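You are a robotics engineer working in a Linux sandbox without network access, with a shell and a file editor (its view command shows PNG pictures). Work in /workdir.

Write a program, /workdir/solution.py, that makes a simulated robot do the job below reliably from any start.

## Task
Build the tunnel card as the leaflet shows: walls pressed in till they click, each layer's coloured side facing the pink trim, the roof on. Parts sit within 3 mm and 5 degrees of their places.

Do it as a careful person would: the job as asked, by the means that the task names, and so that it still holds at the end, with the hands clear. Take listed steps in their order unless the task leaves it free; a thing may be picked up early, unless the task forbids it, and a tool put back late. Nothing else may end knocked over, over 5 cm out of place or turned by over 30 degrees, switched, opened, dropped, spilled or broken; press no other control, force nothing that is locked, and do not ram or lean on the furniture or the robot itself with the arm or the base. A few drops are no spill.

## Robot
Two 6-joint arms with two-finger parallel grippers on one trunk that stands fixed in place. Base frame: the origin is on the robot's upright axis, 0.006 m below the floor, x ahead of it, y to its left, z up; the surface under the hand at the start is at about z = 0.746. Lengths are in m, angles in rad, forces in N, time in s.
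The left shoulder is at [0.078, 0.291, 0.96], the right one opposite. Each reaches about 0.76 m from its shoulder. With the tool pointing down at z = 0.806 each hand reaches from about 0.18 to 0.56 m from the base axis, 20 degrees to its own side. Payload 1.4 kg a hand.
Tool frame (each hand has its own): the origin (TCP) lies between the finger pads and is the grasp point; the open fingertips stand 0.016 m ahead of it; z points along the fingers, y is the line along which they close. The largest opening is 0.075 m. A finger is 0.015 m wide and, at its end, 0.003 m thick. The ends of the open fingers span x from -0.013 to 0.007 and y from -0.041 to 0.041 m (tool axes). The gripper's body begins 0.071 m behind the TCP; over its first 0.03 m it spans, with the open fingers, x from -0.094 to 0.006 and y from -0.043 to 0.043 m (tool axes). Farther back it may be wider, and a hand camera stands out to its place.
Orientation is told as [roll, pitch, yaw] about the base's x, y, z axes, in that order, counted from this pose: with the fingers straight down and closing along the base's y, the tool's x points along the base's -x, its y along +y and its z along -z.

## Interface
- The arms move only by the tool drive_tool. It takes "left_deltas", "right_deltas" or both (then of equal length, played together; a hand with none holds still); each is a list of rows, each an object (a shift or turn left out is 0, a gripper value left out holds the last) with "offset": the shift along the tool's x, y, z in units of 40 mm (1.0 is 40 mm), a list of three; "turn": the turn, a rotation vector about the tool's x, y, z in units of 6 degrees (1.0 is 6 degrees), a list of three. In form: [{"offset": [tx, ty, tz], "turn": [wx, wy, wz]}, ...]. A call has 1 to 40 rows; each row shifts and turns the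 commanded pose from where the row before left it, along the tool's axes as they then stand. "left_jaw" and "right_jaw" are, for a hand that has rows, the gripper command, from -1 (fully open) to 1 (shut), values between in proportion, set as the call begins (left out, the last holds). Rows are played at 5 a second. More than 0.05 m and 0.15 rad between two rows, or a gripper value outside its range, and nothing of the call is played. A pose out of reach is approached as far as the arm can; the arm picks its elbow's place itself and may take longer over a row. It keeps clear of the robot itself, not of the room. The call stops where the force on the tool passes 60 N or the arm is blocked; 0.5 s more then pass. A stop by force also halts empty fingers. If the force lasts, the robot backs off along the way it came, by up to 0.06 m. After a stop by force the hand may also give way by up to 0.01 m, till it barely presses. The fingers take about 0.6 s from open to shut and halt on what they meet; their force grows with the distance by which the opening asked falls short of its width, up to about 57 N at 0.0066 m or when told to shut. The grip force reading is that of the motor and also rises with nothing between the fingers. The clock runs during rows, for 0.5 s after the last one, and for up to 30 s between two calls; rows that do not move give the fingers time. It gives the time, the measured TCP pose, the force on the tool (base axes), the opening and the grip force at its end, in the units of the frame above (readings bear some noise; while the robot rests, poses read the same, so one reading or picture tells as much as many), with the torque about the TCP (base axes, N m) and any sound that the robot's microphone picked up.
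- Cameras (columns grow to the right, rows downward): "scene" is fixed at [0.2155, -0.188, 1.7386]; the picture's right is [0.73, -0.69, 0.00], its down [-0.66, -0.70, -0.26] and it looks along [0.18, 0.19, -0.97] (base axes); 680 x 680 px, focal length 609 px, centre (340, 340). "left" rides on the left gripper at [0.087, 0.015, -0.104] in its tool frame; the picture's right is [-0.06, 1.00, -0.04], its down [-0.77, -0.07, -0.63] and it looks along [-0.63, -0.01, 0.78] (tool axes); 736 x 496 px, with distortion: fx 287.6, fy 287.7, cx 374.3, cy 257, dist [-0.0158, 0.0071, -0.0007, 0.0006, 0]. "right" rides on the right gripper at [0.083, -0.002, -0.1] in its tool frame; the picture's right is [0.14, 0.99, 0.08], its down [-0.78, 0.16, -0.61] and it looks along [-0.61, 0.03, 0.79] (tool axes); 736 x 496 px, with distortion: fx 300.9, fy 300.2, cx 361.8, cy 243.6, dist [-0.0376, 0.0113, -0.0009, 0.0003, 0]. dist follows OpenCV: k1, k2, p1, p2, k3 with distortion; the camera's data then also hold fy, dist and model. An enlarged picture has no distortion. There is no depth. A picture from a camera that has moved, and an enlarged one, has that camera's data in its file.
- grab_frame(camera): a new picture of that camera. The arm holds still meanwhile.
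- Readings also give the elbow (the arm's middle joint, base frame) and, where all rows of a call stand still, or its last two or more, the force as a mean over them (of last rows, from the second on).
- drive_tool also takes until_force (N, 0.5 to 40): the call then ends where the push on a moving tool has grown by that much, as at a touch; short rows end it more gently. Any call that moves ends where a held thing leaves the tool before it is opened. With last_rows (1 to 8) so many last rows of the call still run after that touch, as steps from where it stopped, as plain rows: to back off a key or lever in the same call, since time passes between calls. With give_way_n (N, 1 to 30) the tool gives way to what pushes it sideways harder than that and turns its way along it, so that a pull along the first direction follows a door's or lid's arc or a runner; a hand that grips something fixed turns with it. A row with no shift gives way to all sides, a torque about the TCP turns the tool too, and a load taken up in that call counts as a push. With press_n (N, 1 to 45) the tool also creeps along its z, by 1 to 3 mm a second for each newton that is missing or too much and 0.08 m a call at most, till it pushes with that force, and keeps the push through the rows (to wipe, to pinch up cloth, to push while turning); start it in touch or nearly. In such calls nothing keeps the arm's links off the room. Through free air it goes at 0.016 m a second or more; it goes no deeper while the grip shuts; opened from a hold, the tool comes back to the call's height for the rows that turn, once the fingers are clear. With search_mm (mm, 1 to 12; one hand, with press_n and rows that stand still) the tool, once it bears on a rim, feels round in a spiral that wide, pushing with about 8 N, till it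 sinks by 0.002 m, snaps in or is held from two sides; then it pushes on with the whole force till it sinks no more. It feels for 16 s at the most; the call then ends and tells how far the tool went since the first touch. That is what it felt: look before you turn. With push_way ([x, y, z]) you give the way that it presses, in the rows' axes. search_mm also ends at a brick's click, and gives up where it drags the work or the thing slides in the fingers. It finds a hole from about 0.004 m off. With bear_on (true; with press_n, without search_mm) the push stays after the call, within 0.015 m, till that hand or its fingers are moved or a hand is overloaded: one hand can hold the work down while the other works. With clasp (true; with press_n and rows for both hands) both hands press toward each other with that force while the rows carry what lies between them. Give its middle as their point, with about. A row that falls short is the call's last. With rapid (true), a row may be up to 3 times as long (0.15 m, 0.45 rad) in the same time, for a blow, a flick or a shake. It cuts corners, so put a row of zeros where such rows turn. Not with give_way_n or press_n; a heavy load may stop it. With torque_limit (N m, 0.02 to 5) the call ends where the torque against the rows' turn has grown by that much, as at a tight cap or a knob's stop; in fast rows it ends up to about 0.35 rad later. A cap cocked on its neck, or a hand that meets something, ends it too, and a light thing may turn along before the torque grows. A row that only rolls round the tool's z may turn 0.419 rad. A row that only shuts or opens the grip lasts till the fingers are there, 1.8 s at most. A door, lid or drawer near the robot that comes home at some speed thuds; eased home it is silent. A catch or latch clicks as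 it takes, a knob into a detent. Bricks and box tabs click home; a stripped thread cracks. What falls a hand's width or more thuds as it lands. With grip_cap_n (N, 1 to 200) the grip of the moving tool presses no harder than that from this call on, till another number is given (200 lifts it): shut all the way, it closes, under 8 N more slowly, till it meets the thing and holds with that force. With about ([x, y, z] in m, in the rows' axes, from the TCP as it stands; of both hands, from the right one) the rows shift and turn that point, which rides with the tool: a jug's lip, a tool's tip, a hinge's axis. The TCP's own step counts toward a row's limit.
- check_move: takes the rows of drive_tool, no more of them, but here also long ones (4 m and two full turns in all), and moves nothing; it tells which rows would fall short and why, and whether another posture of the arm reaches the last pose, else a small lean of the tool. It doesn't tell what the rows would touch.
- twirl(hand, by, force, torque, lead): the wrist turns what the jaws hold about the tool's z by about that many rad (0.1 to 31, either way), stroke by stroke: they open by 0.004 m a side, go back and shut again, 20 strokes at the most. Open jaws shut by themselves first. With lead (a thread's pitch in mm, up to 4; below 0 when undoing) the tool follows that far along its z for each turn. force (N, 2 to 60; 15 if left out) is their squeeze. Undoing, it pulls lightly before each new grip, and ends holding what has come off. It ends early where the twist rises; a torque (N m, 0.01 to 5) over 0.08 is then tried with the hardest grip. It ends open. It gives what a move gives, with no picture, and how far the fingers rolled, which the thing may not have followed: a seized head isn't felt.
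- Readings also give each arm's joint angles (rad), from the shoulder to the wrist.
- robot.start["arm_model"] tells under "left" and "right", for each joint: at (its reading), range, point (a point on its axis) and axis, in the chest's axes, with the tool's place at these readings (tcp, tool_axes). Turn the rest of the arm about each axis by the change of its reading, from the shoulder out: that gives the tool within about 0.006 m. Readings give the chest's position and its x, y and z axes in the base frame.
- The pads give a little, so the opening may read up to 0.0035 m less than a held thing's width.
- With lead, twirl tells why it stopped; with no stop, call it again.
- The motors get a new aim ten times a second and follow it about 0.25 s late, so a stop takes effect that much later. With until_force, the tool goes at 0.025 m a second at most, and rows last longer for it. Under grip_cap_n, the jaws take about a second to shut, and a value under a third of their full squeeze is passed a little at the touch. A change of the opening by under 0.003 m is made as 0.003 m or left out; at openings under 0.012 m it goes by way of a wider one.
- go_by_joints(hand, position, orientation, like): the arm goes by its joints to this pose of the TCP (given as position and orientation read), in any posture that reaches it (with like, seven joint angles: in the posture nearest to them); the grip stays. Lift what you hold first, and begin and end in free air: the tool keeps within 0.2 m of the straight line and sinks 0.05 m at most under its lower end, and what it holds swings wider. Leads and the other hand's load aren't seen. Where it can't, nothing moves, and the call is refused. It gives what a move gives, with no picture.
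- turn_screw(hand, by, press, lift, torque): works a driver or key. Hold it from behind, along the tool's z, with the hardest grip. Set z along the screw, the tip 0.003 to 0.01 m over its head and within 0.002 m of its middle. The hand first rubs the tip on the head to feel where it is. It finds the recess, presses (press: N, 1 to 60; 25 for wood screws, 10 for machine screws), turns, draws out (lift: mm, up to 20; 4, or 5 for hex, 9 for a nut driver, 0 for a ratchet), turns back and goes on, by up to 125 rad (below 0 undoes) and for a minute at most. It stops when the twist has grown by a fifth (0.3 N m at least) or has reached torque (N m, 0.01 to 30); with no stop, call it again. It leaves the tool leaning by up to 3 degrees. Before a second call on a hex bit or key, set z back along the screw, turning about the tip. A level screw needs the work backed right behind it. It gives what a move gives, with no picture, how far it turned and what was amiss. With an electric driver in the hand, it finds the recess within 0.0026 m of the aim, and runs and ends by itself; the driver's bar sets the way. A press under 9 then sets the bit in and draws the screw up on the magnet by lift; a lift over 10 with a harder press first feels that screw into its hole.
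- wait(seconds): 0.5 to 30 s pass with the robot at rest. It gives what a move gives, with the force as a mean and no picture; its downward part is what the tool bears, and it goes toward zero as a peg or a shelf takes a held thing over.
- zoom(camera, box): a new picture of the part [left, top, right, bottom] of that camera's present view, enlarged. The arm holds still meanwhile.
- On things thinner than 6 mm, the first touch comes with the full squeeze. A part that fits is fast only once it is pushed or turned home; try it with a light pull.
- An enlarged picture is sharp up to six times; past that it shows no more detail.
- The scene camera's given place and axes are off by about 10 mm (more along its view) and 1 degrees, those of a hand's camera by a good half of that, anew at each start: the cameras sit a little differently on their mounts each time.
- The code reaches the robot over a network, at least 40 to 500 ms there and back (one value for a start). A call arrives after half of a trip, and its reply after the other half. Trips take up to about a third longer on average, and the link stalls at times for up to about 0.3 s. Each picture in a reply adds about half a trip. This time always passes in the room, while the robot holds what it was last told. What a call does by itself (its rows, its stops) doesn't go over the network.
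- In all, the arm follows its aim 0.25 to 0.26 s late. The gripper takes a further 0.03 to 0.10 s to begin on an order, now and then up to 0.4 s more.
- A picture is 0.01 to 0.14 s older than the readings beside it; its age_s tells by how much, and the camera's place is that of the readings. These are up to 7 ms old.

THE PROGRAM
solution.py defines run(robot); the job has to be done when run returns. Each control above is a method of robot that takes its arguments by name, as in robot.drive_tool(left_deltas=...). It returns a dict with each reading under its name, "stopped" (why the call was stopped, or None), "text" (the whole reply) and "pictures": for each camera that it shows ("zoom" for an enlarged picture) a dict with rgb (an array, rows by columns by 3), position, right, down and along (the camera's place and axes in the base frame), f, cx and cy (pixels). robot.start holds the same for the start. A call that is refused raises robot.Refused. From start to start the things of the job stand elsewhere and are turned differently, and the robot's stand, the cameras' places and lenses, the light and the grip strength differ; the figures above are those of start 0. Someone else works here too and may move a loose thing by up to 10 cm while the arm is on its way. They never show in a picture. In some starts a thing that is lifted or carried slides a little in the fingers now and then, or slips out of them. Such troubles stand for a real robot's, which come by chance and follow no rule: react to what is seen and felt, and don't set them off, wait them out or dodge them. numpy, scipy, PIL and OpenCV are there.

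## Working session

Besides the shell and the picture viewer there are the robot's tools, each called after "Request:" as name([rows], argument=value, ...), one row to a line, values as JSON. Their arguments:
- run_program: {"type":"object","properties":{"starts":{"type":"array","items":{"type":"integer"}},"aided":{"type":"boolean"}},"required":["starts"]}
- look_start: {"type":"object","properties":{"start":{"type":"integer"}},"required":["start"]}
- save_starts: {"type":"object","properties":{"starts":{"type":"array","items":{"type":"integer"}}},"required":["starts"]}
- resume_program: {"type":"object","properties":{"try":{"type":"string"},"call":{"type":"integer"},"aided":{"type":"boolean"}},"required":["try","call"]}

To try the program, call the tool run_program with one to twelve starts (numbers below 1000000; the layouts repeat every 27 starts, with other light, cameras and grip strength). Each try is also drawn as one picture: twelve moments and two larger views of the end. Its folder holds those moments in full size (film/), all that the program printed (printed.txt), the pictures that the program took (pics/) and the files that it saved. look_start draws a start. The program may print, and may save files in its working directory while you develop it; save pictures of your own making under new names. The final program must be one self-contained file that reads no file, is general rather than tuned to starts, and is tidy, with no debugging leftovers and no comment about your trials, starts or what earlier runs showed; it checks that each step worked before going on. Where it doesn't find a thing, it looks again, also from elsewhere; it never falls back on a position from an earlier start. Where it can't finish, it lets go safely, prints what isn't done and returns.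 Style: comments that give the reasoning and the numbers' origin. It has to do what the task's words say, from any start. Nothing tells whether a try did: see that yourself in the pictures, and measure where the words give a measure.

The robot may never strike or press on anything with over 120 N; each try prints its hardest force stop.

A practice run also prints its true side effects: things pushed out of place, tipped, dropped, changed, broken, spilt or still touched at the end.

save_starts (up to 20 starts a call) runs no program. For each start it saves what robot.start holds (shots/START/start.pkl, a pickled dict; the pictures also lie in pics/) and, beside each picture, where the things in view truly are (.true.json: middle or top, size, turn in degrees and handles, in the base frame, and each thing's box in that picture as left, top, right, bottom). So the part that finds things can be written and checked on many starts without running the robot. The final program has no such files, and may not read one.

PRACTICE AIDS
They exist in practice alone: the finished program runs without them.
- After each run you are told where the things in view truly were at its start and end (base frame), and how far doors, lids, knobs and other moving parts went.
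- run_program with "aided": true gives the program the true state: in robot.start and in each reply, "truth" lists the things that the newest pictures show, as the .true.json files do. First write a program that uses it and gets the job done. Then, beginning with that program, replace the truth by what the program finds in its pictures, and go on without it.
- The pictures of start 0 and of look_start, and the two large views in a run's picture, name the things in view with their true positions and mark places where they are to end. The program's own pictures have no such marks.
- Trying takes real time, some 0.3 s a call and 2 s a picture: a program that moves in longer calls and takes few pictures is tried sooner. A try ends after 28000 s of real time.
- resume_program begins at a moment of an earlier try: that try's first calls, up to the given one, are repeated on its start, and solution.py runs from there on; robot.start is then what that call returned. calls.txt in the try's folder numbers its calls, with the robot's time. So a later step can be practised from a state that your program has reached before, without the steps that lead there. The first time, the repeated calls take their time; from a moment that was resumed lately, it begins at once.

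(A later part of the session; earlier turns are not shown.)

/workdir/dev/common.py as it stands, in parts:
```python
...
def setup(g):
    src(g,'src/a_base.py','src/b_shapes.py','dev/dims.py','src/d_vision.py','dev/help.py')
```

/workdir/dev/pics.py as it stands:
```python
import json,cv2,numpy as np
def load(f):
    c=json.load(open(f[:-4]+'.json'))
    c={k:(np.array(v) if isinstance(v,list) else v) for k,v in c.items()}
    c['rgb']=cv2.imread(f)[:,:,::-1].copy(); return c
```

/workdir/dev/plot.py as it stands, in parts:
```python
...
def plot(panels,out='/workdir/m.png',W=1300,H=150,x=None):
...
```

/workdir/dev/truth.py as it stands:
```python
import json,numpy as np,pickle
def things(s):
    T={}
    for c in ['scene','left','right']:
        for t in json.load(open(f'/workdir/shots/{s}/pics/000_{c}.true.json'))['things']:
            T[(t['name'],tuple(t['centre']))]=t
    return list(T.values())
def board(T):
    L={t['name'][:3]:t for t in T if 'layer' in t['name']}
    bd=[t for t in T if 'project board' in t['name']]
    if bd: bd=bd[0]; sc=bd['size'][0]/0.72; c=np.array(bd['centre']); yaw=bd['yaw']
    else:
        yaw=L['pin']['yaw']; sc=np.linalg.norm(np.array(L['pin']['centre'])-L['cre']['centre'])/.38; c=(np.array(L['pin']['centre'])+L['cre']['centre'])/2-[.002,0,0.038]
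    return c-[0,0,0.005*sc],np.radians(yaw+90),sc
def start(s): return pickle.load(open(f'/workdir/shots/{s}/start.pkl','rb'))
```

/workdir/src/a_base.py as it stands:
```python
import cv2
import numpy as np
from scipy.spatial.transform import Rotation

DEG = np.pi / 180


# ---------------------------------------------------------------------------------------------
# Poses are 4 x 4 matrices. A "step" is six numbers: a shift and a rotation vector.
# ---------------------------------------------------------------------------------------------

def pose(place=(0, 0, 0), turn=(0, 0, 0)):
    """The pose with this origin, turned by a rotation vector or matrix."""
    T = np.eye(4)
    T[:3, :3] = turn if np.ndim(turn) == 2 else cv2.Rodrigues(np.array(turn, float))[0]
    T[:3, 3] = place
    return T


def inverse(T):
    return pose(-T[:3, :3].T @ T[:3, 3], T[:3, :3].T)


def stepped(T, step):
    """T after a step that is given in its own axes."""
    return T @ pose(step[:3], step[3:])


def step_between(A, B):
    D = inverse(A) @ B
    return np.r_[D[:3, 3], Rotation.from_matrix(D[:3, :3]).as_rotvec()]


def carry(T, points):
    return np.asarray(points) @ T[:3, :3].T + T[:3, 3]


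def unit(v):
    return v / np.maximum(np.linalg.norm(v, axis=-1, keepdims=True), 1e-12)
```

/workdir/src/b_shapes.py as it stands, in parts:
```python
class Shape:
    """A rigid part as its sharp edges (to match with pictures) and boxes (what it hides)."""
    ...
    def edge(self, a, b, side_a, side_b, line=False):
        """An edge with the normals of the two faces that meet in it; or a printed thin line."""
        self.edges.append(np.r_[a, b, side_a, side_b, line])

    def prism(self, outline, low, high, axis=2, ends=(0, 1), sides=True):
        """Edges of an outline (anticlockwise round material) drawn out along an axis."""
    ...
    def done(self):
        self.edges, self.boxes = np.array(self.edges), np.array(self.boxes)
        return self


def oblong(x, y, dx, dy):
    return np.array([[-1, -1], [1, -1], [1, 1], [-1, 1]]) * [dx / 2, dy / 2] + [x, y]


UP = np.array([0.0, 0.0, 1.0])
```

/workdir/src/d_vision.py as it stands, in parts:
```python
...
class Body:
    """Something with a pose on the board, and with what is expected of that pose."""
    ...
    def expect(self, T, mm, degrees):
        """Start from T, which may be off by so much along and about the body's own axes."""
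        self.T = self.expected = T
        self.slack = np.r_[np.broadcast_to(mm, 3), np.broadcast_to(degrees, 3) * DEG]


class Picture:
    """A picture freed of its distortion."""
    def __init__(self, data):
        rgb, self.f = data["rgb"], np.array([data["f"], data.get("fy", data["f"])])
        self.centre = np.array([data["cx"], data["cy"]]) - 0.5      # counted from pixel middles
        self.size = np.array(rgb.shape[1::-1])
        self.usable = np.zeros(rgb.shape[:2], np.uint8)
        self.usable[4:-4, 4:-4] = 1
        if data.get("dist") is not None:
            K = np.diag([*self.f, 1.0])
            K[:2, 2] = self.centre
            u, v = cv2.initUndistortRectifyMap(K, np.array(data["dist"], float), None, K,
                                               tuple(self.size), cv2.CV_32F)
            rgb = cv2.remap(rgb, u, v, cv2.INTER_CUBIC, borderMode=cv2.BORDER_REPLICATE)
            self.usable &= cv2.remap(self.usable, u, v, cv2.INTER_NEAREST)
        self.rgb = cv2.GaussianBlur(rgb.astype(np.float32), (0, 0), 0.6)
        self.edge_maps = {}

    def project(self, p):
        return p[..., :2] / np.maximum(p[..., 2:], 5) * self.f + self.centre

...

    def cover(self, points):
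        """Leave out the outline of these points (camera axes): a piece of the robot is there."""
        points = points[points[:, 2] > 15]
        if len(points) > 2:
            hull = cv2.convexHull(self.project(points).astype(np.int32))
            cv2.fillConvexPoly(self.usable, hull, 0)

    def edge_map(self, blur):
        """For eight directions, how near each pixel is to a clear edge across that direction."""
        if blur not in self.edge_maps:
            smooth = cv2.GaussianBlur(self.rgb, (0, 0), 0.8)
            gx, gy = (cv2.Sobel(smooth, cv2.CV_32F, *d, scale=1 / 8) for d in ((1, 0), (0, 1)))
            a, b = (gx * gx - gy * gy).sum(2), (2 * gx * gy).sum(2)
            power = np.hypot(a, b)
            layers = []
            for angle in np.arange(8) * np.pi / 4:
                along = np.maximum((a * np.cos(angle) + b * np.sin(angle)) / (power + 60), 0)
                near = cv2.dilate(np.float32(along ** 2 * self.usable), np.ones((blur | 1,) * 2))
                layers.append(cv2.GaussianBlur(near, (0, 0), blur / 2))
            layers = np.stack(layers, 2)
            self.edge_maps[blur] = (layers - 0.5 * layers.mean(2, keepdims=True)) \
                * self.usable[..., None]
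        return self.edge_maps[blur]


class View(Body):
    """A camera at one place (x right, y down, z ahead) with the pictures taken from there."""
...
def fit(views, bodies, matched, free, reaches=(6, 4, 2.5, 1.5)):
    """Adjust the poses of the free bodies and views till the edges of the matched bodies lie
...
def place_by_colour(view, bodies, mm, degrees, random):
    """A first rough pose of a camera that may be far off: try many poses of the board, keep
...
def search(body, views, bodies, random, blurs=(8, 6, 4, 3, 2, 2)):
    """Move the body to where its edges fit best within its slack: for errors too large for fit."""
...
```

```bash
cd /workdir && cat > src/c_kit.py <<'E'


# ---------------------------------------------------------------------------------------------
# The kit, as measured in close-up pictures. Board axes: the origin is the middle of the blue
# top, x points away from the pink trim, y to the robot's left, z up. Kits differ in size but
# not in proportion, so lengths on the board are in the kit's own millimetres (a grid square
# is 20); how long these are is found from the arms' motion.
# ---------------------------------------------------------------------------------------------

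BASE_TOP, SLOT_FLOOR, SLOT_X, SLOT_Y = 12, 4, 10, 63      # slots of 51 x 13 for walls of 50 x 12
WALL_HEIGHT, GROOVE_PITCH = 105, 9.8                      # grooves 3.9 wide for layers 3 thick
LAYER_WIDTH, LAYER_HEIGHT = 121, 90
ROOF_POCKET = 6                                           # how far the roof sinks over the walls
LAYER_STANDS = [(-85, 190), (0, 190), (90, 190), (-80, -190), (5, -190)]
WALL_STANDS = [(20, 315), (-40, -315)]
ROOF_STAND = (95, -220, 8)
TABLE = -8


def board_shape():
    """The board with its grid, the stands for the parts, and the base with its two slots."""
    s = Shape()
    s.prism(oblong(0, 0, 299.4, 719.6), TABLE, 0, ends=(1,), sides=False)
    for x in range(-140, 141, 20):
        s.edge((x, -350, 0), (x, 350, 0), UP, UP, line=True)
    for y in range(-350, 351, 20):
        s.edge((-140, y, 0), (140, y, 0), UP, UP, line=True)
    blocks = [(*c, 10, 20) for stand in LAYER_STANDS for c in oblong(*stand, 14, 76)]
    blocks += [(*c, 20, 10) for stand in WALL_STANDS for c in oblong(*stand, 27, 23)]
    for block in blocks:
        s.prism(oblong(*block), 0, 17.6, ends=(1,))
        s.box(*block, 0, 18)
    for y in (-40, 40):
        s.box(ROOF_STAND[0], ROOF_STAND[1] + y, 60, 8, 0, 8)
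    s.prism(oblong(2, 0, 84, 156), 0, BASE_TOP)
    s.edge((-23.7, -70, BASE_TOP), (-23.7, 70, BASE_TOP), UP, UP)      # the trim's straight side
    s.box(2, 0, 84, 156, 0, SLOT_FLOOR)
    for piece in ((2, 0, 84, 113), (2, 73.75, 84, 8.5), (2, -73.75, 84, 8.5),
                  (-27.75, 0, 24.5, 156), (39.75, 0, 8.5, 156)):
        s.box(*piece, 0, BASE_TOP)
    for y in (-SLOT_Y, SLOT_Y):
        for top in (SLOT_FLOOR, BASE_TOP):
            s.prism(oblong(SLOT_X, y, 51, 13)[::-1], 0, top, ends=(1,), sides=False)
    return s.done()


def wall_shape():
    """Five grooves in either face; the origin is in the middle of its foot."""
    s = Shape()
    face = [(-25, -6)]
    for x in np.arange(-2, 3) * GROOVE_PITCH:
        face += [(x - 1.93, -6), (x - 1.93, -2), (x + 1.93, -2), (x + 1.93, -6)]
    face = np.array(face + [(25, -6)])
    s.prism(np.r_[face, -face], 0, WALL_HEIGHT)
    s.box(0, 0, 50, 4, 0, WALL_HEIGHT)
    for a, b in zip(face[0::4, 0], face[1::4, 0]):
        s.box((a + b) / 2, 0, b - a, 12, 0, WALL_HEIGHT)
    return s.done()


def layer_shape(window):
    """The coloured side faces -x; the origin is in the middle of its foot."""
    s = Shape()
    y, z = LAYER_WIDTH / 2, LAYER_HEIGHT
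    s.prism([(2.5 - y, 0), (y - 2.5, 0), (y, 2.5), (y, z), (-y, z), (-y, 2.5)], -1.47, 1.47, axis=0)
    s.box(0, 0, 2.94, LAYER_WIDTH, 0, z)
    if window == "oval":
        t = -np.arange(32) * np.pi / 16
        s.prism(np.c_[47 * np.cos(t), 46 + 32 * np.sin(t)], -1.47, 1.47, axis=0)
    if window == "frame":
        for x in (-1.47, 1.47):
            for a, b in (((-44, 77), (44, 77)), ((-50.5, 50), (-50.5, 70)), ((50.5, 50), (50.5, 70))):
                s.edge((x, *a), (x, *b), (x, 0, 0), (x, 0, 0))
    return s.done()


def roof_shape():
    """A frame round a window; the origin is in the middle of its underside."""
    s = Shape()
    s.prism(oblong(0, 0, 59, 150), 0, 12)
    window = np.array([(20.8, 47), (20.8, -47), (17.8, -50), (-17.8, -50)])
    s.prism(np.r_[window, -window], 0, 12, sides=False)
    for side in (-1, 1):
        s.box(side * 25.15, 0, 8.7, 150, 0, 12)
        s.box(0, side * 62.5, 59, 25, 0, 12)
    return s.done()


def finger_shape(opening):
    """The fingers' outline as their own camera sees it (tool axes, true millimetres)."""
    s = Shape()
    outline = np.array([(5.8, 22.8, -47.8), (5.6, 21.5, -44), (5.7, 8.6, -13.5), (5.5, 7.5, -10.3),
                        (5.5, 2.9, 15.5), (6, 1.8, 16.2), (4.7, 0, 16.5), (-5.2, 0, 16.5),
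                        (-16.2, 0, 4.7), (-26.1, 0.6, -6.3), (-50, 2.1, -33)])
    for side in (-1, 1):
        line = (outline + [0, opening / 2, 0]) * [1, side, 1]
        for a, b in zip(line, line[1:]):
            s.edge(a, b, (1, 0, 0), (1, 0, 0))
    return s.done()
E
python3 - <<'E'
s=open('src/d_vision.py').read()
a=s.index("    def cover(self, points):"); b=s.index("    def edge_map(")
s=s[:a]+'''    def cover(self, centres, radii):
        """Leave out where these balls (camera axes) are seen: the robot is in the way there."""
        ahead = centres[:, 2] > radii + 15
        centres, radii = centres[ahead], radii[ahead]
        sizes = self.f[0] * (radii + 2) * np.linalg.norm(centres, axis=1) / centres[:, 2] ** 2
        for (u, v), size in zip(self.project(centres), sizes):
            cv2.circle(self.usable, (int(u), int(v)), int(size), 0, -1)

'''+s[b:]
open('src/d_vision.py','w').write(s)
E
cat > src/e_arm.py <<'E'


# ---------------------------------------------------------------------------------------------
# The arms. Their readings are off by degrees, so each picture of the board from a hand is also
# used to learn where that arm truly is for given readings.
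# ---------------------------------------------------------------------------------------------

class Trouble(Exception):
    """A step did not work; the state of things has to be looked at anew."""


# The chain of robot.start["arm_model"], with the upper arm upright, the forearm level and the
# tool pointing down (mm, in the arm's own plane).
SQUARE = np.array([0, 0, 90, 90, 90, 0]) * DEG
PIVOTS = np.array([(60, 0, 919), (80, 0, 960), (80, 0, 1224), (325, 0, 1284), (325, 0, 1210),
                   (325, 0, 1175)], float)
TOOL_DOWN = np.diag([-1.0, 1.0, -1.0])
UPPER_ARM, FOREARM, FOREARM_RISE = 264, np.hypot(245, 60), np.arctan2(60, 245)
# Rough places and masses (kg) of the links, and the sag (rad per N m) that their weight causes.
LINKS = np.array([(80, 0, 1090, 1.4), (210, 0, 1270, 1), (345, 0, 1240, 0.45),
                  (325, 0, 1190, 0.35), (325, 0, 1130, 0.6)])
SAG = np.array([0, 1, 0.7, 8, 13, 0]) / 1000


def hand_balls(opening):
    """Balls (x, y, z, radius; tool axes, true mm) that fill out the fingers and the gripper."""
    balls = []
    for z in (15, 11, 7, 2, -4, -11, -20, -30, -40):
        r = np.interp(z, (-44, -12, 16), (21.5, 8, 2.8)) / 2
        back = np.interp(z, (-45, -35, -20, 16), (-94, -65, -43, -7))
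        for x in np.linspace(back + r, 6 - r, int((6 - back) / (2 * r + 2)) + 1):
            balls += [(x, side * (opening / 2 + r), z, r) for side in (-1, 1)]
    wide = max(43, opening / 2 + 24) - 13
    balls += [(x, y, -63, 15) for x in np.linspace(-81, -7, 5) for y in np.linspace(-wide, wide, 5)]
    return np.array(balls + [(-44, 0, z, 31) for z in (-95, -120, -145)] + [(-84, 0, -88, 17)])


class Arm:
    """One arm. Tool poses that go in and out are true poses in board axes."""

    def __init__(self, cell, name):
        self.cell, self.name = cell, name
        self.side = 1 if name == "left" else -1
        self.axes = np.array([(0, 0, -self.side), (0, 1, 0), (0, 1, 0), (0, 1, 0),
                              (self.side, 0, 0), (0, 0, self.side)], float)
        self.limits = np.delete(cell.robot.start["arm_model"][name]["range"], 2, 0)
        self.mount = inverse(self.reading()) @ camera_pose(cell.robot.start["pictures"][name])
        # Learnt errors: of the arm's foot, the joints' zeros, their sag, and the tool.
        self.errors = np.zeros((4, 6))
        self.rest = np.zeros(6)         # what these leave unexplained in the latest picture
        self.held, self.grip = None, None

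    # ----- geometry

    def chain(self, q):
        """The tool's pose (robot's base frame, mm) and each link's motion for joint angles."""
        T, links = pose((0, 300 * self.side, 0)), []
        for pivot, axis, angle in zip(PIVOTS, self.axes, q - SQUARE):
            R = cv2.Rodrigues(axis * angle)[0]
            T = T @ pose(pivot - R @ pivot, R)
            links.append(T)
        links = np.array(links)
        pivots = np.einsum("nij,nj->ni", links[:, :3, :3], PIVOTS) + links[:, :3, 3]
        axes = np.einsum("nij,nj->ni", links[:, :3, :3], self.axes)
        masses = np.einsum("nij,nj->ni", links[1:, :3, :3], LINKS[:, :3]) + links[1:, :3, 3]
        levers = masses[None] - pivots[:, None]
        turning = levers[..., 0] * axes[:, 1:2] - levers[..., 1] * axes[:, :1]
        loads = np.triu(turning, -1) @ LINKS[:, 3] * 9.81e-3
        return T @ pose((281, 0, 1043.7), TOOL_DOWN), pivots, axes, loads

    def solve(self, T):
        """Joint angles (elbow up) for a tool pose, and the millimetres of reach to spare."""
        wrist = carry(T, (-44, 0, -166.3)) - (60, 300 * self.side, 960)
        heading = np.arctan2(wrist[1], wrist[0])
        out = np.array([np.cos(heading), np.sin(heading), 0])
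        x, y, z = T[:3, :3].T
        lean, pitch = np.arcsin(z[1] * out[0] - z[0] * out[1]), np.arctan2(z @ out, -z[2])
        r, h = wrist @ out - 20 - 74 * np.sin(pitch), wrist[2] + 74 * np.cos(pitch)
        bend = (r * r + h * h - UPPER_ARM ** 2 - FOREARM ** 2) / (2 * UPPER_ARM * FOREARM)
        bend = np.arccos(np.clip(bend, -1, 1))
        lift = np.arctan2(r, h) - np.arctan2(FOREARM * np.sin(bend),
                                             UPPER_ARM + FOREARM * np.cos(bend))
        inward = -out * np.cos(pitch) - UP * np.sin(pitch)
        q = [-self.side * heading, lift, bend + FOREARM_RISE,
             np.pi - pitch - lift - bend - FOREARM_RISE, np.pi / 2 + self.side * lean,
             self.side * np.arctan2(y @ inward, x @ inward)]
        return np.array(q), UPPER_ARM + FOREARM - np.hypot(r, h)

    def reading(self):
        state = self.cell.state
        R = Rotation.from_euler("xyz", state[self.name + "_orientation"]).as_matrix()
        return pose(np.array(state[self.name + "_position"]) * 1000, R @ TOOL_DOWN)

    def opening(self):
        return self.cell.state[self.name + "_opening"] * 1000

    def foot(self):
        """The robot's base frame as this arm has it, in board axes and true millimetres."""
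        shoulder = pose((60, 300 * self.side, 960))
        return stepped(self.cell.stand @ shoulder, self.errors[0]) @ inverse(shoulder)

    def joint_errors(self, q):
        return self.errors[1] + (SAG + self.errors[2]) * self.chain(q)[3]

    def tool(self):
        """Where the tool is now."""
        q = self.solve(self.reading())[0]
        T = self.foot() @ self.chain(q + self.joint_errors(q))[0]
        return scaled(stepped(T, self.errors[3] + self.rest), 1 / self.cell.scale)

    def joints_for(self, T):
        """The joint readings at which the tool is at T, and how freely the arm gets there: the
        reach to spare in mm, where a joint 0.01 rad from its limit counts as 1.5 mm."""
        T = scaled(T, self.cell.scale) @ inverse(stepped(np.eye(4), self.errors[3] + self.rest))
        q, spare = self.solve(inverse(self.foot()) @ T)
        q = q - self.joint_errors(q - self.errors[1])
        return q, min(spare, 150 * np.r_[q - self.limits[:, 0], self.limits[:, 1] - q].min())

    def camera(self, T=None):
        return (self.tool() if T is None else T) @ scaled(self.mount, 1 / self.cell.scale)

    def balls(self, T=None, opening=None):
        """Centres and radii of balls that fill out hand, camera and arm with the tool at T."""
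        T = self.tool() if T is None else T
        housing = carry(self.mount, (0, 0, -13))
        stalk = np.linspace((-15, 0, housing[2]), housing, 7)
        hand = np.r_[hand_balls(self.opening() if opening is None else opening),
                     np.c_[stalk, [7] * 6 + [19]]] / self.cell.scale
        pivots = self.chain(self.joints_for(T)[0])[1]
        limbs = np.r_[np.linspace(*pivots[1:3], 6), np.linspace(*pivots[2:4], 7), pivots[4:5]]
        return (np.r_[carry(T, hand[:, :3]), carry(self.foot(), limbs) / self.cell.scale],
                np.r_[hand[:, 3], [45] * 13, 60])

    # ----- moving

    def drive(self, rows, opening=None, **options):
        if opening is not None:
            options[self.name + "_jaw"] = float(np.clip(1 - opening / 37.5, -1, 1))
        options[self.name + "_deltas"] = rows
        return self.cell.note(self.cell.robot.drive_tool(**options))

    def set_jaws(self, opening, **options):
        self.drive([{}] * 4, opening, **options)

    def follow(self, poses, pace=30, **options):
        """Drive the tool through these poses, at so many mm a row (or 4 mrad for each mm)."""
        rows, at, last = [], self.reading(), self.tool()
        for goal in poses:
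            for T in between(last, goal, pace):
                aim = self.chain(self.joints_for(T)[0])[0]
                step = step_between(at, aim)
                rows.append({"offset": (step[:3] / 40).tolist(),
                             "turn": (step[3:] / (6 * DEG)).tolist()})
                at = aim
            last = goal
        for first in range(0, len(rows), 39):
            stopped = self.drive(rows[first:first + 39] + [{}], **options)["stopped"]
            if stopped:
                return stopped
        return None

    def move(self, *poses, pace=30, **options):
        stopped = self.follow(poses, pace, **options)
        if stopped:
            raise Trouble(f"the {self.name} arm was stopped: {stopped}")

    def settle(self, T, within=1.0, tries=4):
        """The soft joints stop short or go too far, so what is left is driven again."""
        for _ in range(tries):
            step = step_between(self.tool(), T)
            if np.linalg.norm(step * [1, 1, 1, 60, 60, 60]) < within:
                return
            self.move(stepped(self.tool(), 0.8 * step))


def between(A, B, pace):
    """Poses on the straight way from A to B, B included."""
    step = step_between(A, B)
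    count = int(max(np.linalg.norm(step[:3]), 250 * np.linalg.norm(step[3:])) / pace) + 1
    return [stepped(A, step * (i + 1) / count) for i in range(count)]


def scaled(T, factor):
    return pose(T[:3, 3] * factor, T[:3, :3])


def shifted(T, by):
    return pose(T[:3, 3] + by, T[:3, :3])


def camera_pose(data):
    R = Rotation.from_matrix(np.c_[data["right"], data["down"], data["along"]]).as_matrix()
    return pose(np.array(data["position"]) * 1000, R)


def pointing(tilt, towards, flip=False):
    """Tool axes with the fingers tilted from straight down towards a compass direction (degrees
    from x). The camera trails below the fingers, or with flip it rides above them."""
    R = Rotation.from_euler("ZY", (towards, -tilt), degrees=True).as_matrix() @ TOOL_DOWN
    return R * [-1, -1, 1] if flip else R
E
cat > src/f_cell.py <<'E'


class Cell:
    """The robot and what it knows of the board and the things on it."""

    def __init__(self, robot):
        self.robot, self.state = robot, robot.start
        self.random = np.random.default_rng(0)
        # Till it is seen, the board is taken to lie in the middle of both arms' reach.
        self.stand, self.scale = inverse(pose((460, 0, 750))), 0.96
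        self.arms = [Arm(self, "left"), Arm(self, "right")]
        self.board = Body(np.eye(4), board_shape(), "board")
        self.parts = []
        self.sightings = []             # (arm, joint readings, its camera's pose as seen)
        self.sounds = []

    def note(self, reply):
        self.state = reply
        for arm in self.arms:
            if arm.held:
                arm.held.T = arm.tool() @ arm.grip
        return reply

    def other(self, arm):
        return self.arms[arm is self.arms[0]]

    def bodies(self):
        return [self.board] + self.parts

    # ----- learning the arms' errors

    def calibrate(self):
        """Fit the board's place, the kit's size and both arms' errors to all sightings."""
        # How large each may be: the board lies level; the joints' zeros are off by degrees.
        arm_slack = [3, 3, 3, .006, .006, .006, .02, .02, .02, .05, .05, .05,
                     1e-6, .001, .001, .004, .004, 1e-6, 1, 1, 1, .005, .005, .005]
        slack = np.r_[0.05, 300, 300, 30, 0.002, 0.002, 0.3, arm_slack, arm_slack]
        noise = np.array([0.6, 0.6, 0.6, 0.003, 0.003, 0.003])
        for _ in range(2):
            J, misses = (np.array(x) / noise[:, None] for x in
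                         zip(*(self.sighting_error(*s) for s in self.sightings)))
            level = Rotation.from_matrix(self.stand[:3, :3]).as_rotvec()[:2]
            now = np.r_[self.scale - 0.96, 0, 0, self.stand[2, 3] + 750, level, 0,
                        np.ravel([arm.errors for arm in self.arms])]
            weight = np.ones(len(J))
            for _ in range(4):
                A, b = (J * weight[:, None, None]).reshape(-1, len(slack)), misses.ravel()
                step = np.linalg.solve(A.T @ J.reshape(A.shape) + np.diag(slack ** -2),
                                       A.T @ b - now / slack ** 2)
                weight = 1 / (1 + ((misses[..., 0] - J @ step) ** 2).mean(1) / 4)
            self.scale += step[0]
            self.stand = stepped(np.eye(4), step[1:7]) @ self.stand
            for arm, change in zip(self.arms, step[7:].reshape(2, 4, 6)):
                arm.errors += change

    def sighting_error(self, arm, q, camera):
        """How the modelled tool moves with each unknown, and how far it is from the seen one."""
        def motion(frame):
            R = frame[:3, :3]
            return np.block([[R, np.cross(R.T, T[:3, 3] - frame[:3, 3]).T], [np.zeros((3, 3)), R]])
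        foot = arm.foot()
        T, pivots, axes, loads = arm.chain(q + arm.joint_errors(q))
        T, pivots, axes = stepped(foot @ T, arm.errors[3]), carry(foot, pivots), axes @ foot[:3, :3].T
        joints = np.r_[np.cross(axes, T[:3, 3] - pivots).T, axes.T]
        own = np.c_[motion(foot @ pose((60, 300 * arm.side, 960))), joints, joints * loads, motion(T)]
        J = np.c_[np.r_[-camera[:3, 3], 0, 0, 0], motion(np.eye(4)),
                  own * (arm is self.arms[0]), own * (arm is self.arms[1])]
        step = step_between(T, scaled(camera, self.scale) @ inverse(arm.mount))
        return J, (step.reshape(2, 3) @ T[:3, :3].T).reshape(6, 1)

    def learn(self, arm, view):
        """Take in where a picture has shown the arm's camera to be."""
        q = arm.solve(arm.reading())[0]
        self.sightings = [s for s in self.sightings
                          if s[0] is not arm or np.abs(s[1] - q).max() > 0.05]
        self.sightings.append((arm, q, view.T))
        kept = self.other(arm).camera()
        self.calibrate()
        self.pin(arm, view.T)
        if any(s[0] is not arm for s in self.sightings):
            self.pin(self.other(arm), kept)

    def pin(self, arm, camera):
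        arm.rest = np.zeros(6)
        seen = scaled(camera, self.scale) @ inverse(arm.mount)
        arm.rest = step_between(scaled(arm.tool(), self.scale), seen)

    # ----- pictures

    def prepared(self, data, T):
        picture = Picture(data)
        for arm in self.arms:
            centres, radii = arm.balls()
            picture.cover(carry(inverse(T), centres), radii)
        return picture

    def photograph(self, name, T):
        return View(T, [self.prepared(self.robot.grab_frame(camera=name)["pictures"][name], T)])

    def enlarge(self, name, view, points):
        """Add an enlarged picture of the place of these points to a view, if that gains anything."""
        whole = view.pictures[0]
        uv = np.clip(whole.project(carry(inverse(view.T), points)), 0, whole.size)
        share = max(((np.ptp(uv, axis=0) + 20) / whole.size).max(), 1 / 5)
        if share < 0.8:
            half = whole.size * share / 2
            middle = np.clip((uv.min(0) + uv.max(0)) / 2, half, whole.size - half)
            box = [int(v) for v in (*(middle - half), *(middle + half))]
            data = self.robot.zoom(camera=name, box=box)["pictures"]["zoom"]
            view.pictures.append(self.prepared(data, view.T))

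    def find_board(self, view, mm, degrees, tries=3):
        """Place a camera whose pose is only roughly known. Gives the share of edges found."""
        start, results = view.T, []
        for _ in range(tries):
            view.T = start
            place_by_colour(view, self.bodies(), mm, degrees, self.random)
            view.expect(view.T, 20, 5)
            found = fit([view], self.bodies(), [self.board], [view], (9, 6, 4, 2.5, 1.5))
            results.append((found[self.board], view.T))
        found, view.T = max(results, key=lambda result: result[0])
        return found

    def glance(self, arm):
        """A picture from a hand, with its camera placed by the board in it."""
        view = self.photograph(arm.name, arm.camera())
        practised = sum(s[0] is arm for s in self.sightings) >= 4
        view.expect(view.T, 3, 0.7)
        if practised:
            found = fit([view], self.bodies(), [self.board], [view])[self.board]
        else:
            found = self.find_board(view, (25, 25, 15), 3)
        LOG('glance', arm.name, found, step_between(arm.camera(), view.T) / [1, 1, 1, DEG, DEG, DEG], self.scale)  # DEV
        if found > 0.45:
            self.learn(arm, view)
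        else:
            view.T = arm.camera()
        return view

    def calibrate_mount(self, arm):
        """The camera's given place is some millimetres off; the fingers in its picture tell how."""
        view = View(np.eye(4), [Picture(self.robot.grab_frame(camera=arm.name)["pictures"][arm.name])])
        fingers = Body(np.eye(4), finger_shape(arm.opening()))
        fingers.expect(inverse(arm.mount), 6, 0.6)
        search(fingers, [view], [], self.random)
        found = fit([view], [], [fingers], [fingers], (4, 3, 2, 1.5))[fingers]
        LOG('mount', arm.name, found, step_between(fingers.expected, fingers.T) / [1, 1, 1, DEG, DEG, DEG])  # DEV
        if found > 0.75:
            arm.mount = inverse(fingers.T)
        return found > 0.75

    # ----- keeping clear

    def clearance(self, arm, T, opening=None, ignore=(), beside=None, grip=None):
        """The least gap between the hand at T, with what it holds, and all else. The other arm,
        given as balls, is kept 15 mm farther off than things are."""
        centres, radii = arm.balls(T, opening)
        if grip is not None:
            part, G = grip
            hull = carry(T @ G, part.shape.hull)
            centres, radii = np.r_[centres, hull], np.r_[radii, np.zeros(len(hull))]
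            ignore = (*ignore, part)
        x, z = centres[:, 0], centres[:, 2]
        # The leaflet stands at least 15 mm behind the board and leans back by over 25 degrees.
        gaps = [z - radii, (165 - x) * 0.9 + z * 0.42 - radii]
        for body in self.bodies():
            if body not in ignore:
                p, boxes = carry(inverse(body.T), centres)[:, None], body.shape.boxes
                outside = np.maximum(np.maximum(boxes[:, :3] - p, p - boxes[:, 3:]), 0)
                gaps.append(np.sqrt((outside ** 2).sum(2).min(1)) - radii)
        if beside is not None:
            gaps.append((cdist(centres, beside[0]) - beside[1]).min(1) - radii - 15)
        return np.min(gaps)

    def travel(self, arm, goal, opening=None):
        """Move to a pose by a way that is in reach and clear of everything."""
        start, beside = arm.tool(), self.other(arm).balls()
        grip = (arm.held, arm.grip) if arm.held else None
        widths = [arm.opening()] + ([] if opening is None else [opening])

        def room(T):
            return min(self.clearance(arm, T, w, beside=beside, grip=grip) for w in widths)

        # 12 mm are kept on the way, and less only close to an end that itself has less.
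        ends = [(T[:3, 3], room(T), arm.joints_for(T)[1]) for T in (start, goal)]

        def free(A, B):
            for T in between(A, B, 10):
                need = min(12, *(gap - 1 + 0.12 * np.linalg.norm(T[:3, 3] - p) for p, gap, _ in ends))
                if arm.joints_for(T)[1] < min(4, *(e[2] - 1 for e in ends)) or room(T) < need:
                    return False
            return True

        for way in self.ways(arm, start, goal):
            if all(free(A, B) for A, B in zip([start] + way, way + [goal])):
                LOG('travel', arm.name, len(way), goal[:3, 3])  # DEV
                return arm.move(*way, goal, pace=18 if arm.held else 30, opening=opening)
        raise Trouble(f"no free way for the {arm.name} arm")

    def ways(self, arm, start, goal):
        """Poses to pass on the way: none, then over the top, then ever wider detours."""
        yield []
        low = max(start[2, 3], goal[2, 3])
        for back in (0, 40, 80):
            for z in low + np.array([0, 20, 45, 80, 120]):
                yield [shifted(T, (-back, 0, z - T[2, 3])) for T in (start, goal)]
        q = (arm.joints_for(start)[0] + arm.joints_for(goal)[0]) / 2
        middle = scaled(arm.foot() @ arm.chain(q)[0], 1 / self.scale)
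        for spread in np.linspace(0, 1, 150):
            a, b, c = self.random.normal((-30, 20 * arm.side, 50), 50, (3, 3)) * spread
            yield [shifted(start, a * [0.4, 0.4, 1]), shifted(middle, 1.5 * b),
                   shifted(goal, c * [0.4, 0.4, 1])]
E
python3 - <<'E'
s=open('src/a_base.py').read()
s=s.replace("from scipy.spatial.transform","from scipy.spatial.distance import cdist\nfrom scipy.spatial.transform")
open('src/a_base.py','w').write(s)
s=open('src/b_shapes.py').read()
s=s.replace('''        self.edges, self.boxes = np.array(self.edges), np.array(self.boxes)
''','''        self.edges, self.boxes = np.array(self.edges), np.array(self.boxes)
        # Points on the edges of the box round it, to keep it clear of things when it is carried.
        self.low, self.high = self.edges[:, :3].min(0), self.edges[:, :3].max(0)
        marks = [np.linspace(a, b, int((b - a) / 8) + 2) for a, b in zip(self.low, self.high)]
        grid = np.stack(np.meshgrid(*marks), -1).reshape(-1, 3)
        self.hull = grid[((grid == self.low) | (grid == self.high)).sum(1) >= 2]
''')
open('src/b_shapes.py','w').write(s)
E
cat > dev/log.py <<'E'
import pickle, time, traceback
np.set_printoptions(precision=2, suppress=True, linewidth=250)
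DEV = dict(calls=0, t=0.0, n=0)
def LOG(*a):
    with open('log.txt', 'a') as f:
        print('%d %.0fs' % (DEV['calls'], DEV['t']), *[round(float(x), 3) if isinstance(x, (float, np.floating)) else x for x in a], file=f)
def SIX(T): return step_between(np.eye(4), T) / [1, 1, 1, DEG, DEG, DEG]
def SNAP(tag, views, bodies):
    DEV['n'] += 1
    with open('snaps.pkl', 'ab') as f:
        pickle.dump(dict(tag=tag, call=DEV['calls'], views=[(v.T, [(getattr(p, 'src', None), np.packbits(p.usable)) for p in v.pictures]) for v in views], bodies=[(b.name, b.T) for b in bodies]), f)
class Spy:
    def __init__(s, robot): s.r = robot; s.start = robot.start; s.Refused = robot.Refused
    def __getattr__(s, name):
        def call(**k):
            DEV['calls'] += 1
            o = getattr(s.r, name)(**k)
            DEV['t'] = o.get('time', DEV['t'])
            for c, d in o.get('pictures', {}).items(): d['src'] = '%03d_%s' % (DEV['calls'], c)
            if name not in ('zoom', 'grab_frame'):
                extra = [l for l in o['text'].split('\n') if not l.startswith(('time', 'left_', 'right_', 'chest', 'left joints', 'right joints'))]
                if extra or o['stopped']: LOG('  TEXT', extra, o['stopped'])
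            with open('calls.pkl', 'ab') as f: pickle.dump((DEV['calls'], name, k, {a: b for a, b in o.items() if a != 'pictures'}), f)
            return o
        return call
E
cat > build.py <<'E'
import sys,re,glob
# build.py final | dev [extra files]
mode=sys.argv[1]; files=sorted(glob.glob('/workdir/src/*.py')); s=''
for f in files:
    s+=open(f).read()
    if f.endswith('a_base.py') and mode!='final': s+=open('/workdir/dev/log.py').read()
if mode=='final': s=''.join(l for l in s.splitlines(True) if not l.rstrip().endswith('# DEV'))
for f in sys.argv[2:]: s+='\n'+open(f).read()
open('/workdir/solution.py' if mode!='lib' else '/workdir/dev/lib.py','w').write(s); compile(s,'solution.py','exec')
E
sed -i 's/^        self.edge_maps = {}$/        self.edge_maps = {}\n        self.src = data.get("src")  # DEV/' src/d_vision.py
```

```text
(no output)
```

```bash
cd /workdir && ls && ls src dev && wc -l src/* dev/*.py && cat build.py
```

```text
a1.py
a2.py
a3.py
a4.py
a5.py
a6.py
a7.py
a8.py
a9.py
build.py
cal.pkl
cal2.pkl
dev
m.png
m2.png
m3.png
m4.png
mont.py
pics
runs
shots
solution.py
src
start0
tab.py
tab.txt
dev:
aik.py
common.py
dims.py
e.py
exp_head.py
help.py
kin.py
log.py
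pics.py
plot.py
truth.py

src:
a_base.py
b_shapes.py
c_kit.py
d_vision.py
e_arm.py
f_cell.py
   40 src/a_base.py
   44 src/b_shapes.py
   99 src/c_kit.py
  270 src/d_vision.py
  200 src/e_arm.py
  212 src/f_cell.py
   14 dev/aik.py
   25 dev/common.py
   44 dev/dims.py
   12 dev/e.py
   33 dev/exp_head.py
   22 dev/help.py
   27 dev/kin.py
   25 dev/log.py
    5 dev/pics.py
   22 dev/plot.py
   15 dev/truth.py
 1109 total
import sys,re,glob
# build.py final | dev [extra files]
mode=sys.argv[1]; files=sorted(glob.glob('/workdir/src/*.py')); s=''
for f in files:
    s+=open(f).read()
    if f.endswith('a_base.py') and mode!='final': s+=open('/workdir/dev/log.py').read()
if mode=='final': s=''.join(l for l in s.splitlines(True) if not l.rstrip().endswith('# DEV'))
for f in sys.argv[2:]: s+='\n'+open(f).read()
open('/workdir/solution.py' if mode!='lib' else '/workdir/dev/lib.py','w').write(s); compile(s,'solution.py','exec')
```

```bash
cd /workdir && cat src/a_base.py src/b_shapes.py src/c_kit.py
```

```text
import cv2
import numpy as np
from scipy.spatial.distance import cdist
from scipy.spatial.transform import Rotation

DEG = np.pi / 180


# ---------------------------------------------------------------------------------------------
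# Poses are 4 x 4 matrices. A "step" is six numbers: a shift and a rotation vector.
# ---------------------------------------------------------------------------------------------

def pose(place=(0, 0, 0), turn=(0, 0, 0)):
    """The pose with this origin, turned by a rotation vector or matrix."""
    T = np.eye(4)
    T[:3, :3] = turn if np.ndim(turn) == 2 else cv2.Rodrigues(np.array(turn, float))[0]
    T[:3, 3] = place
    return T


def inverse(T):
    return pose(-T[:3, :3].T @ T[:3, 3], T[:3, :3].T)


def stepped(T, step):
    """T after a step that is given in its own axes."""
    return T @ pose(step[:3], step[3:])


def step_between(A, B):
    D = inverse(A) @ B
    return np.r_[D[:3, 3], Rotation.from_matrix(D[:3, :3]).as_rotvec()]


def carry(T, points):
    return np.asarray(points) @ T[:3, :3].T + T[:3, 3]


def unit(v):
    return v / np.maximum(np.linalg.norm(v, axis=-1, keepdims=True), 1e-12)


class Shape:
    """A rigid part as its sharp edges (to match with pictures) and boxes (what it hides)."""

    def __init__(self):
        self.edges, self.boxes = [], []

    def edge(self, a, b, side_a, side_b, line=False):
        """An edge with the normals of the two faces that meet in it; or a printed thin line."""
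        self.edges.append(np.r_[a, b, side_a, side_b, line])

    def prism(self, outline, low, high, axis=2, ends=(0, 1), sides=True):
        """Edges of an outline (anticlockwise round material) drawn out along an axis."""
        def lift(p, h):
            return np.roll([p[0], p[1], h], axis + 1)
        outline = np.array(outline, float)
        run = unit(np.roll(outline, -1, 0) - outline)
        out = [lift((d[1], -d[0]), 0) for d in run]
        for i, (p, q) in enumerate(zip(outline, np.roll(outline, -1, 0))):
            for end in ends:
                h = (low, high)[end]
                self.edge(lift(p, h), lift(q, h), out[i], lift((0, 0), 2 * end - 1))
            if sides and out[i] @ out[i - 1] < 0.75:
                self.edge(lift(p, low), lift(p, high), out[i], out[i - 1])

    def box(self, x, y, dx, dy, low, high):
        self.boxes.append([x - dx / 2, y - dy / 2, low, x + dx / 2, y + dy / 2, high])

    def done(self):
        self.edges, self.boxes = np.array(self.edges), np.array(self.boxes)
        # Points on the edges of the box round it, to keep it clear of things when it is carried.
        self.low, self.high = self.edges[:, :3].min(0), self.edges[:, :3].max(0)
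        marks = [np.linspace(a, b, int((b - a) / 8) + 2) for a, b in zip(self.low, self.high)]
        grid = np.stack(np.meshgrid(*marks), -1).reshape(-1, 3)
        self.hull = grid[((grid == self.low) | (grid == self.high)).sum(1) >= 2]
        return self


def oblong(x, y, dx, dy):
    return np.array([[-1, -1], [1, -1], [1, 1], [-1, 1]]) * [dx / 2, dy / 2] + [x, y]


UP = np.array([0.0, 0.0, 1.0])


# ---------------------------------------------------------------------------------------------
# The kit, as measured in close-up pictures. Board axes: the origin is the middle of the blue
# top, x points away from the pink trim, y to the robot's left, z up. Kits differ in size but
# not in proportion, so lengths on the board are in the kit's own millimetres (a grid square
# is 20); how long these are is found from the arms' motion.
# ---------------------------------------------------------------------------------------------

BASE_TOP, SLOT_FLOOR, SLOT_X, SLOT_Y = 12, 4, 10, 63      # slots of 51 x 13 for walls of 50 x 12
WALL_HEIGHT, GROOVE_PITCH = 105, 9.8                      # grooves 3.9 wide for layers 3 thick
LAYER_WIDTH, LAYER_HEIGHT = 121, 90
ROOF_POCKET = 6                                           # how far the roof sinks over the walls
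LAYER_STANDS = [(-85, 190), (0, 190), (90, 190), (-80, -190), (5, -190)]
WALL_STANDS = [(20, 315), (-40, -315)]
ROOF_STAND = (95, -220, 8)
TABLE = -8


def board_shape():
    """The board with its grid, the stands for the parts, and the base with its two slots."""
    s = Shape()
    s.prism(oblong(0, 0, 299.4, 719.6), TABLE, 0, ends=(1,), sides=False)
    for x in range(-140, 141, 20):
        s.edge((x, -350, 0), (x, 350, 0), UP, UP, line=True)
    for y in range(-350, 351, 20):
        s.edge((-140, y, 0), (140, y, 0), UP, UP, line=True)
    blocks = [(*c, 10, 20) for stand in LAYER_STANDS for c in oblong(*stand, 14, 76)]
    blocks += [(*c, 20, 10) for stand in WALL_STANDS for c in oblong(*stand, 27, 23)]
    for block in blocks:
        s.prism(oblong(*block), 0, 17.6, ends=(1,))
        s.box(*block, 0, 18)
    for y in (-40, 40):
        s.box(ROOF_STAND[0], ROOF_STAND[1] + y, 60, 8, 0, 8)
    s.prism(oblong(2, 0, 84, 156), 0, BASE_TOP)
    s.edge((-23.7, -70, BASE_TOP), (-23.7, 70, BASE_TOP), UP, UP)      # the trim's straight side
    s.box(2, 0, 84, 156, 0, SLOT_FLOOR)
    for piece in ((2, 0, 84, 113), (2, 73.75, 84, 8.5), (2, -73.75, 84, 8.5),
                  (-27.75, 0, 24.5, 156), (39.75, 0, 8.5, 156)):
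        s.box(*piece, 0, BASE_TOP)
    for y in (-SLOT_Y, SLOT_Y):
        for top in (SLOT_FLOOR, BASE_TOP):
            s.prism(oblong(SLOT_X, y, 51, 13)[::-1], 0, top, ends=(1,), sides=False)
    return s.done()


def wall_shape():
    """Five grooves in either face; the origin is in the middle of its foot."""
    s = Shape()
    face = [(-25, -6)]
    for x in np.arange(-2, 3) * GROOVE_PITCH:
        face += [(x - 1.93, -6), (x - 1.93, -2), (x + 1.93, -2), (x + 1.93, -6)]
    face = np.array(face + [(25, -6)])
    s.prism(np.r_[face, -face], 0, WALL_HEIGHT)
    s.box(0, 0, 50, 4, 0, WALL_HEIGHT)
    for a, b in zip(face[0::4, 0], face[1::4, 0]):
        s.box((a + b) / 2, 0, b - a, 12, 0, WALL_HEIGHT)
    return s.done()


def layer_shape(window):
    """The coloured side faces -x; the origin is in the middle of its foot."""
    s = Shape()
    y, z = LAYER_WIDTH / 2, LAYER_HEIGHT
    s.prism([(2.5 - y, 0), (y - 2.5, 0), (y, 2.5), (y, z), (-y, z), (-y, 2.5)], -1.47, 1.47, axis=0)
    s.box(0, 0, 2.94, LAYER_WIDTH, 0, z)
    if window == "oval":
        t = -np.arange(32) * np.pi / 16
        s.prism(np.c_[47 * np.cos(t), 46 + 32 * np.sin(t)], -1.47, 1.47, axis=0)
    if window == "frame":
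        for x in (-1.47, 1.47):
            for a, b in (((-44, 77), (44, 77)), ((-50.5, 50), (-50.5, 70)), ((50.5, 50), (50.5, 70))):
                s.edge((x, *a), (x, *b), (x, 0, 0), (x, 0, 0))
    return s.done()


def roof_shape():
    """A frame round a window; the origin is in the middle of its underside."""
    s = Shape()
    s.prism(oblong(0, 0, 59, 150), 0, 12)
    window = np.array([(20.8, 47), (20.8, -47), (17.8, -50), (-17.8, -50)])
    s.prism(np.r_[window, -window], 0, 12, sides=False)
    for side in (-1, 1):
        s.box(side * 25.15, 0, 8.7, 150, 0, 12)
        s.box(0, side * 62.5, 59, 25, 0, 12)
    return s.done()


def finger_shape(opening):
    """The fingers' outline as their own camera sees it (tool axes, true millimetres)."""
    s = Shape()
    outline = np.array([(5.8, 22.8, -47.8), (5.6, 21.5, -44), (5.7, 8.6, -13.5), (5.5, 7.5, -10.3),
                        (5.5, 2.9, 15.5), (6, 1.8, 16.2), (4.7, 0, 16.5), (-5.2, 0, 16.5),
                        (-16.2, 0, 4.7), (-26.1, 0.6, -6.3), (-50, 2.1, -33)])
    for side in (-1, 1):
        line = (outline + [0, opening / 2, 0]) * [1, side, 1]
        for a, b in zip(line, line[1:]):
            s.edge(a, b, (1, 0, 0), (1, 0, 0))
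    return s.done()
```

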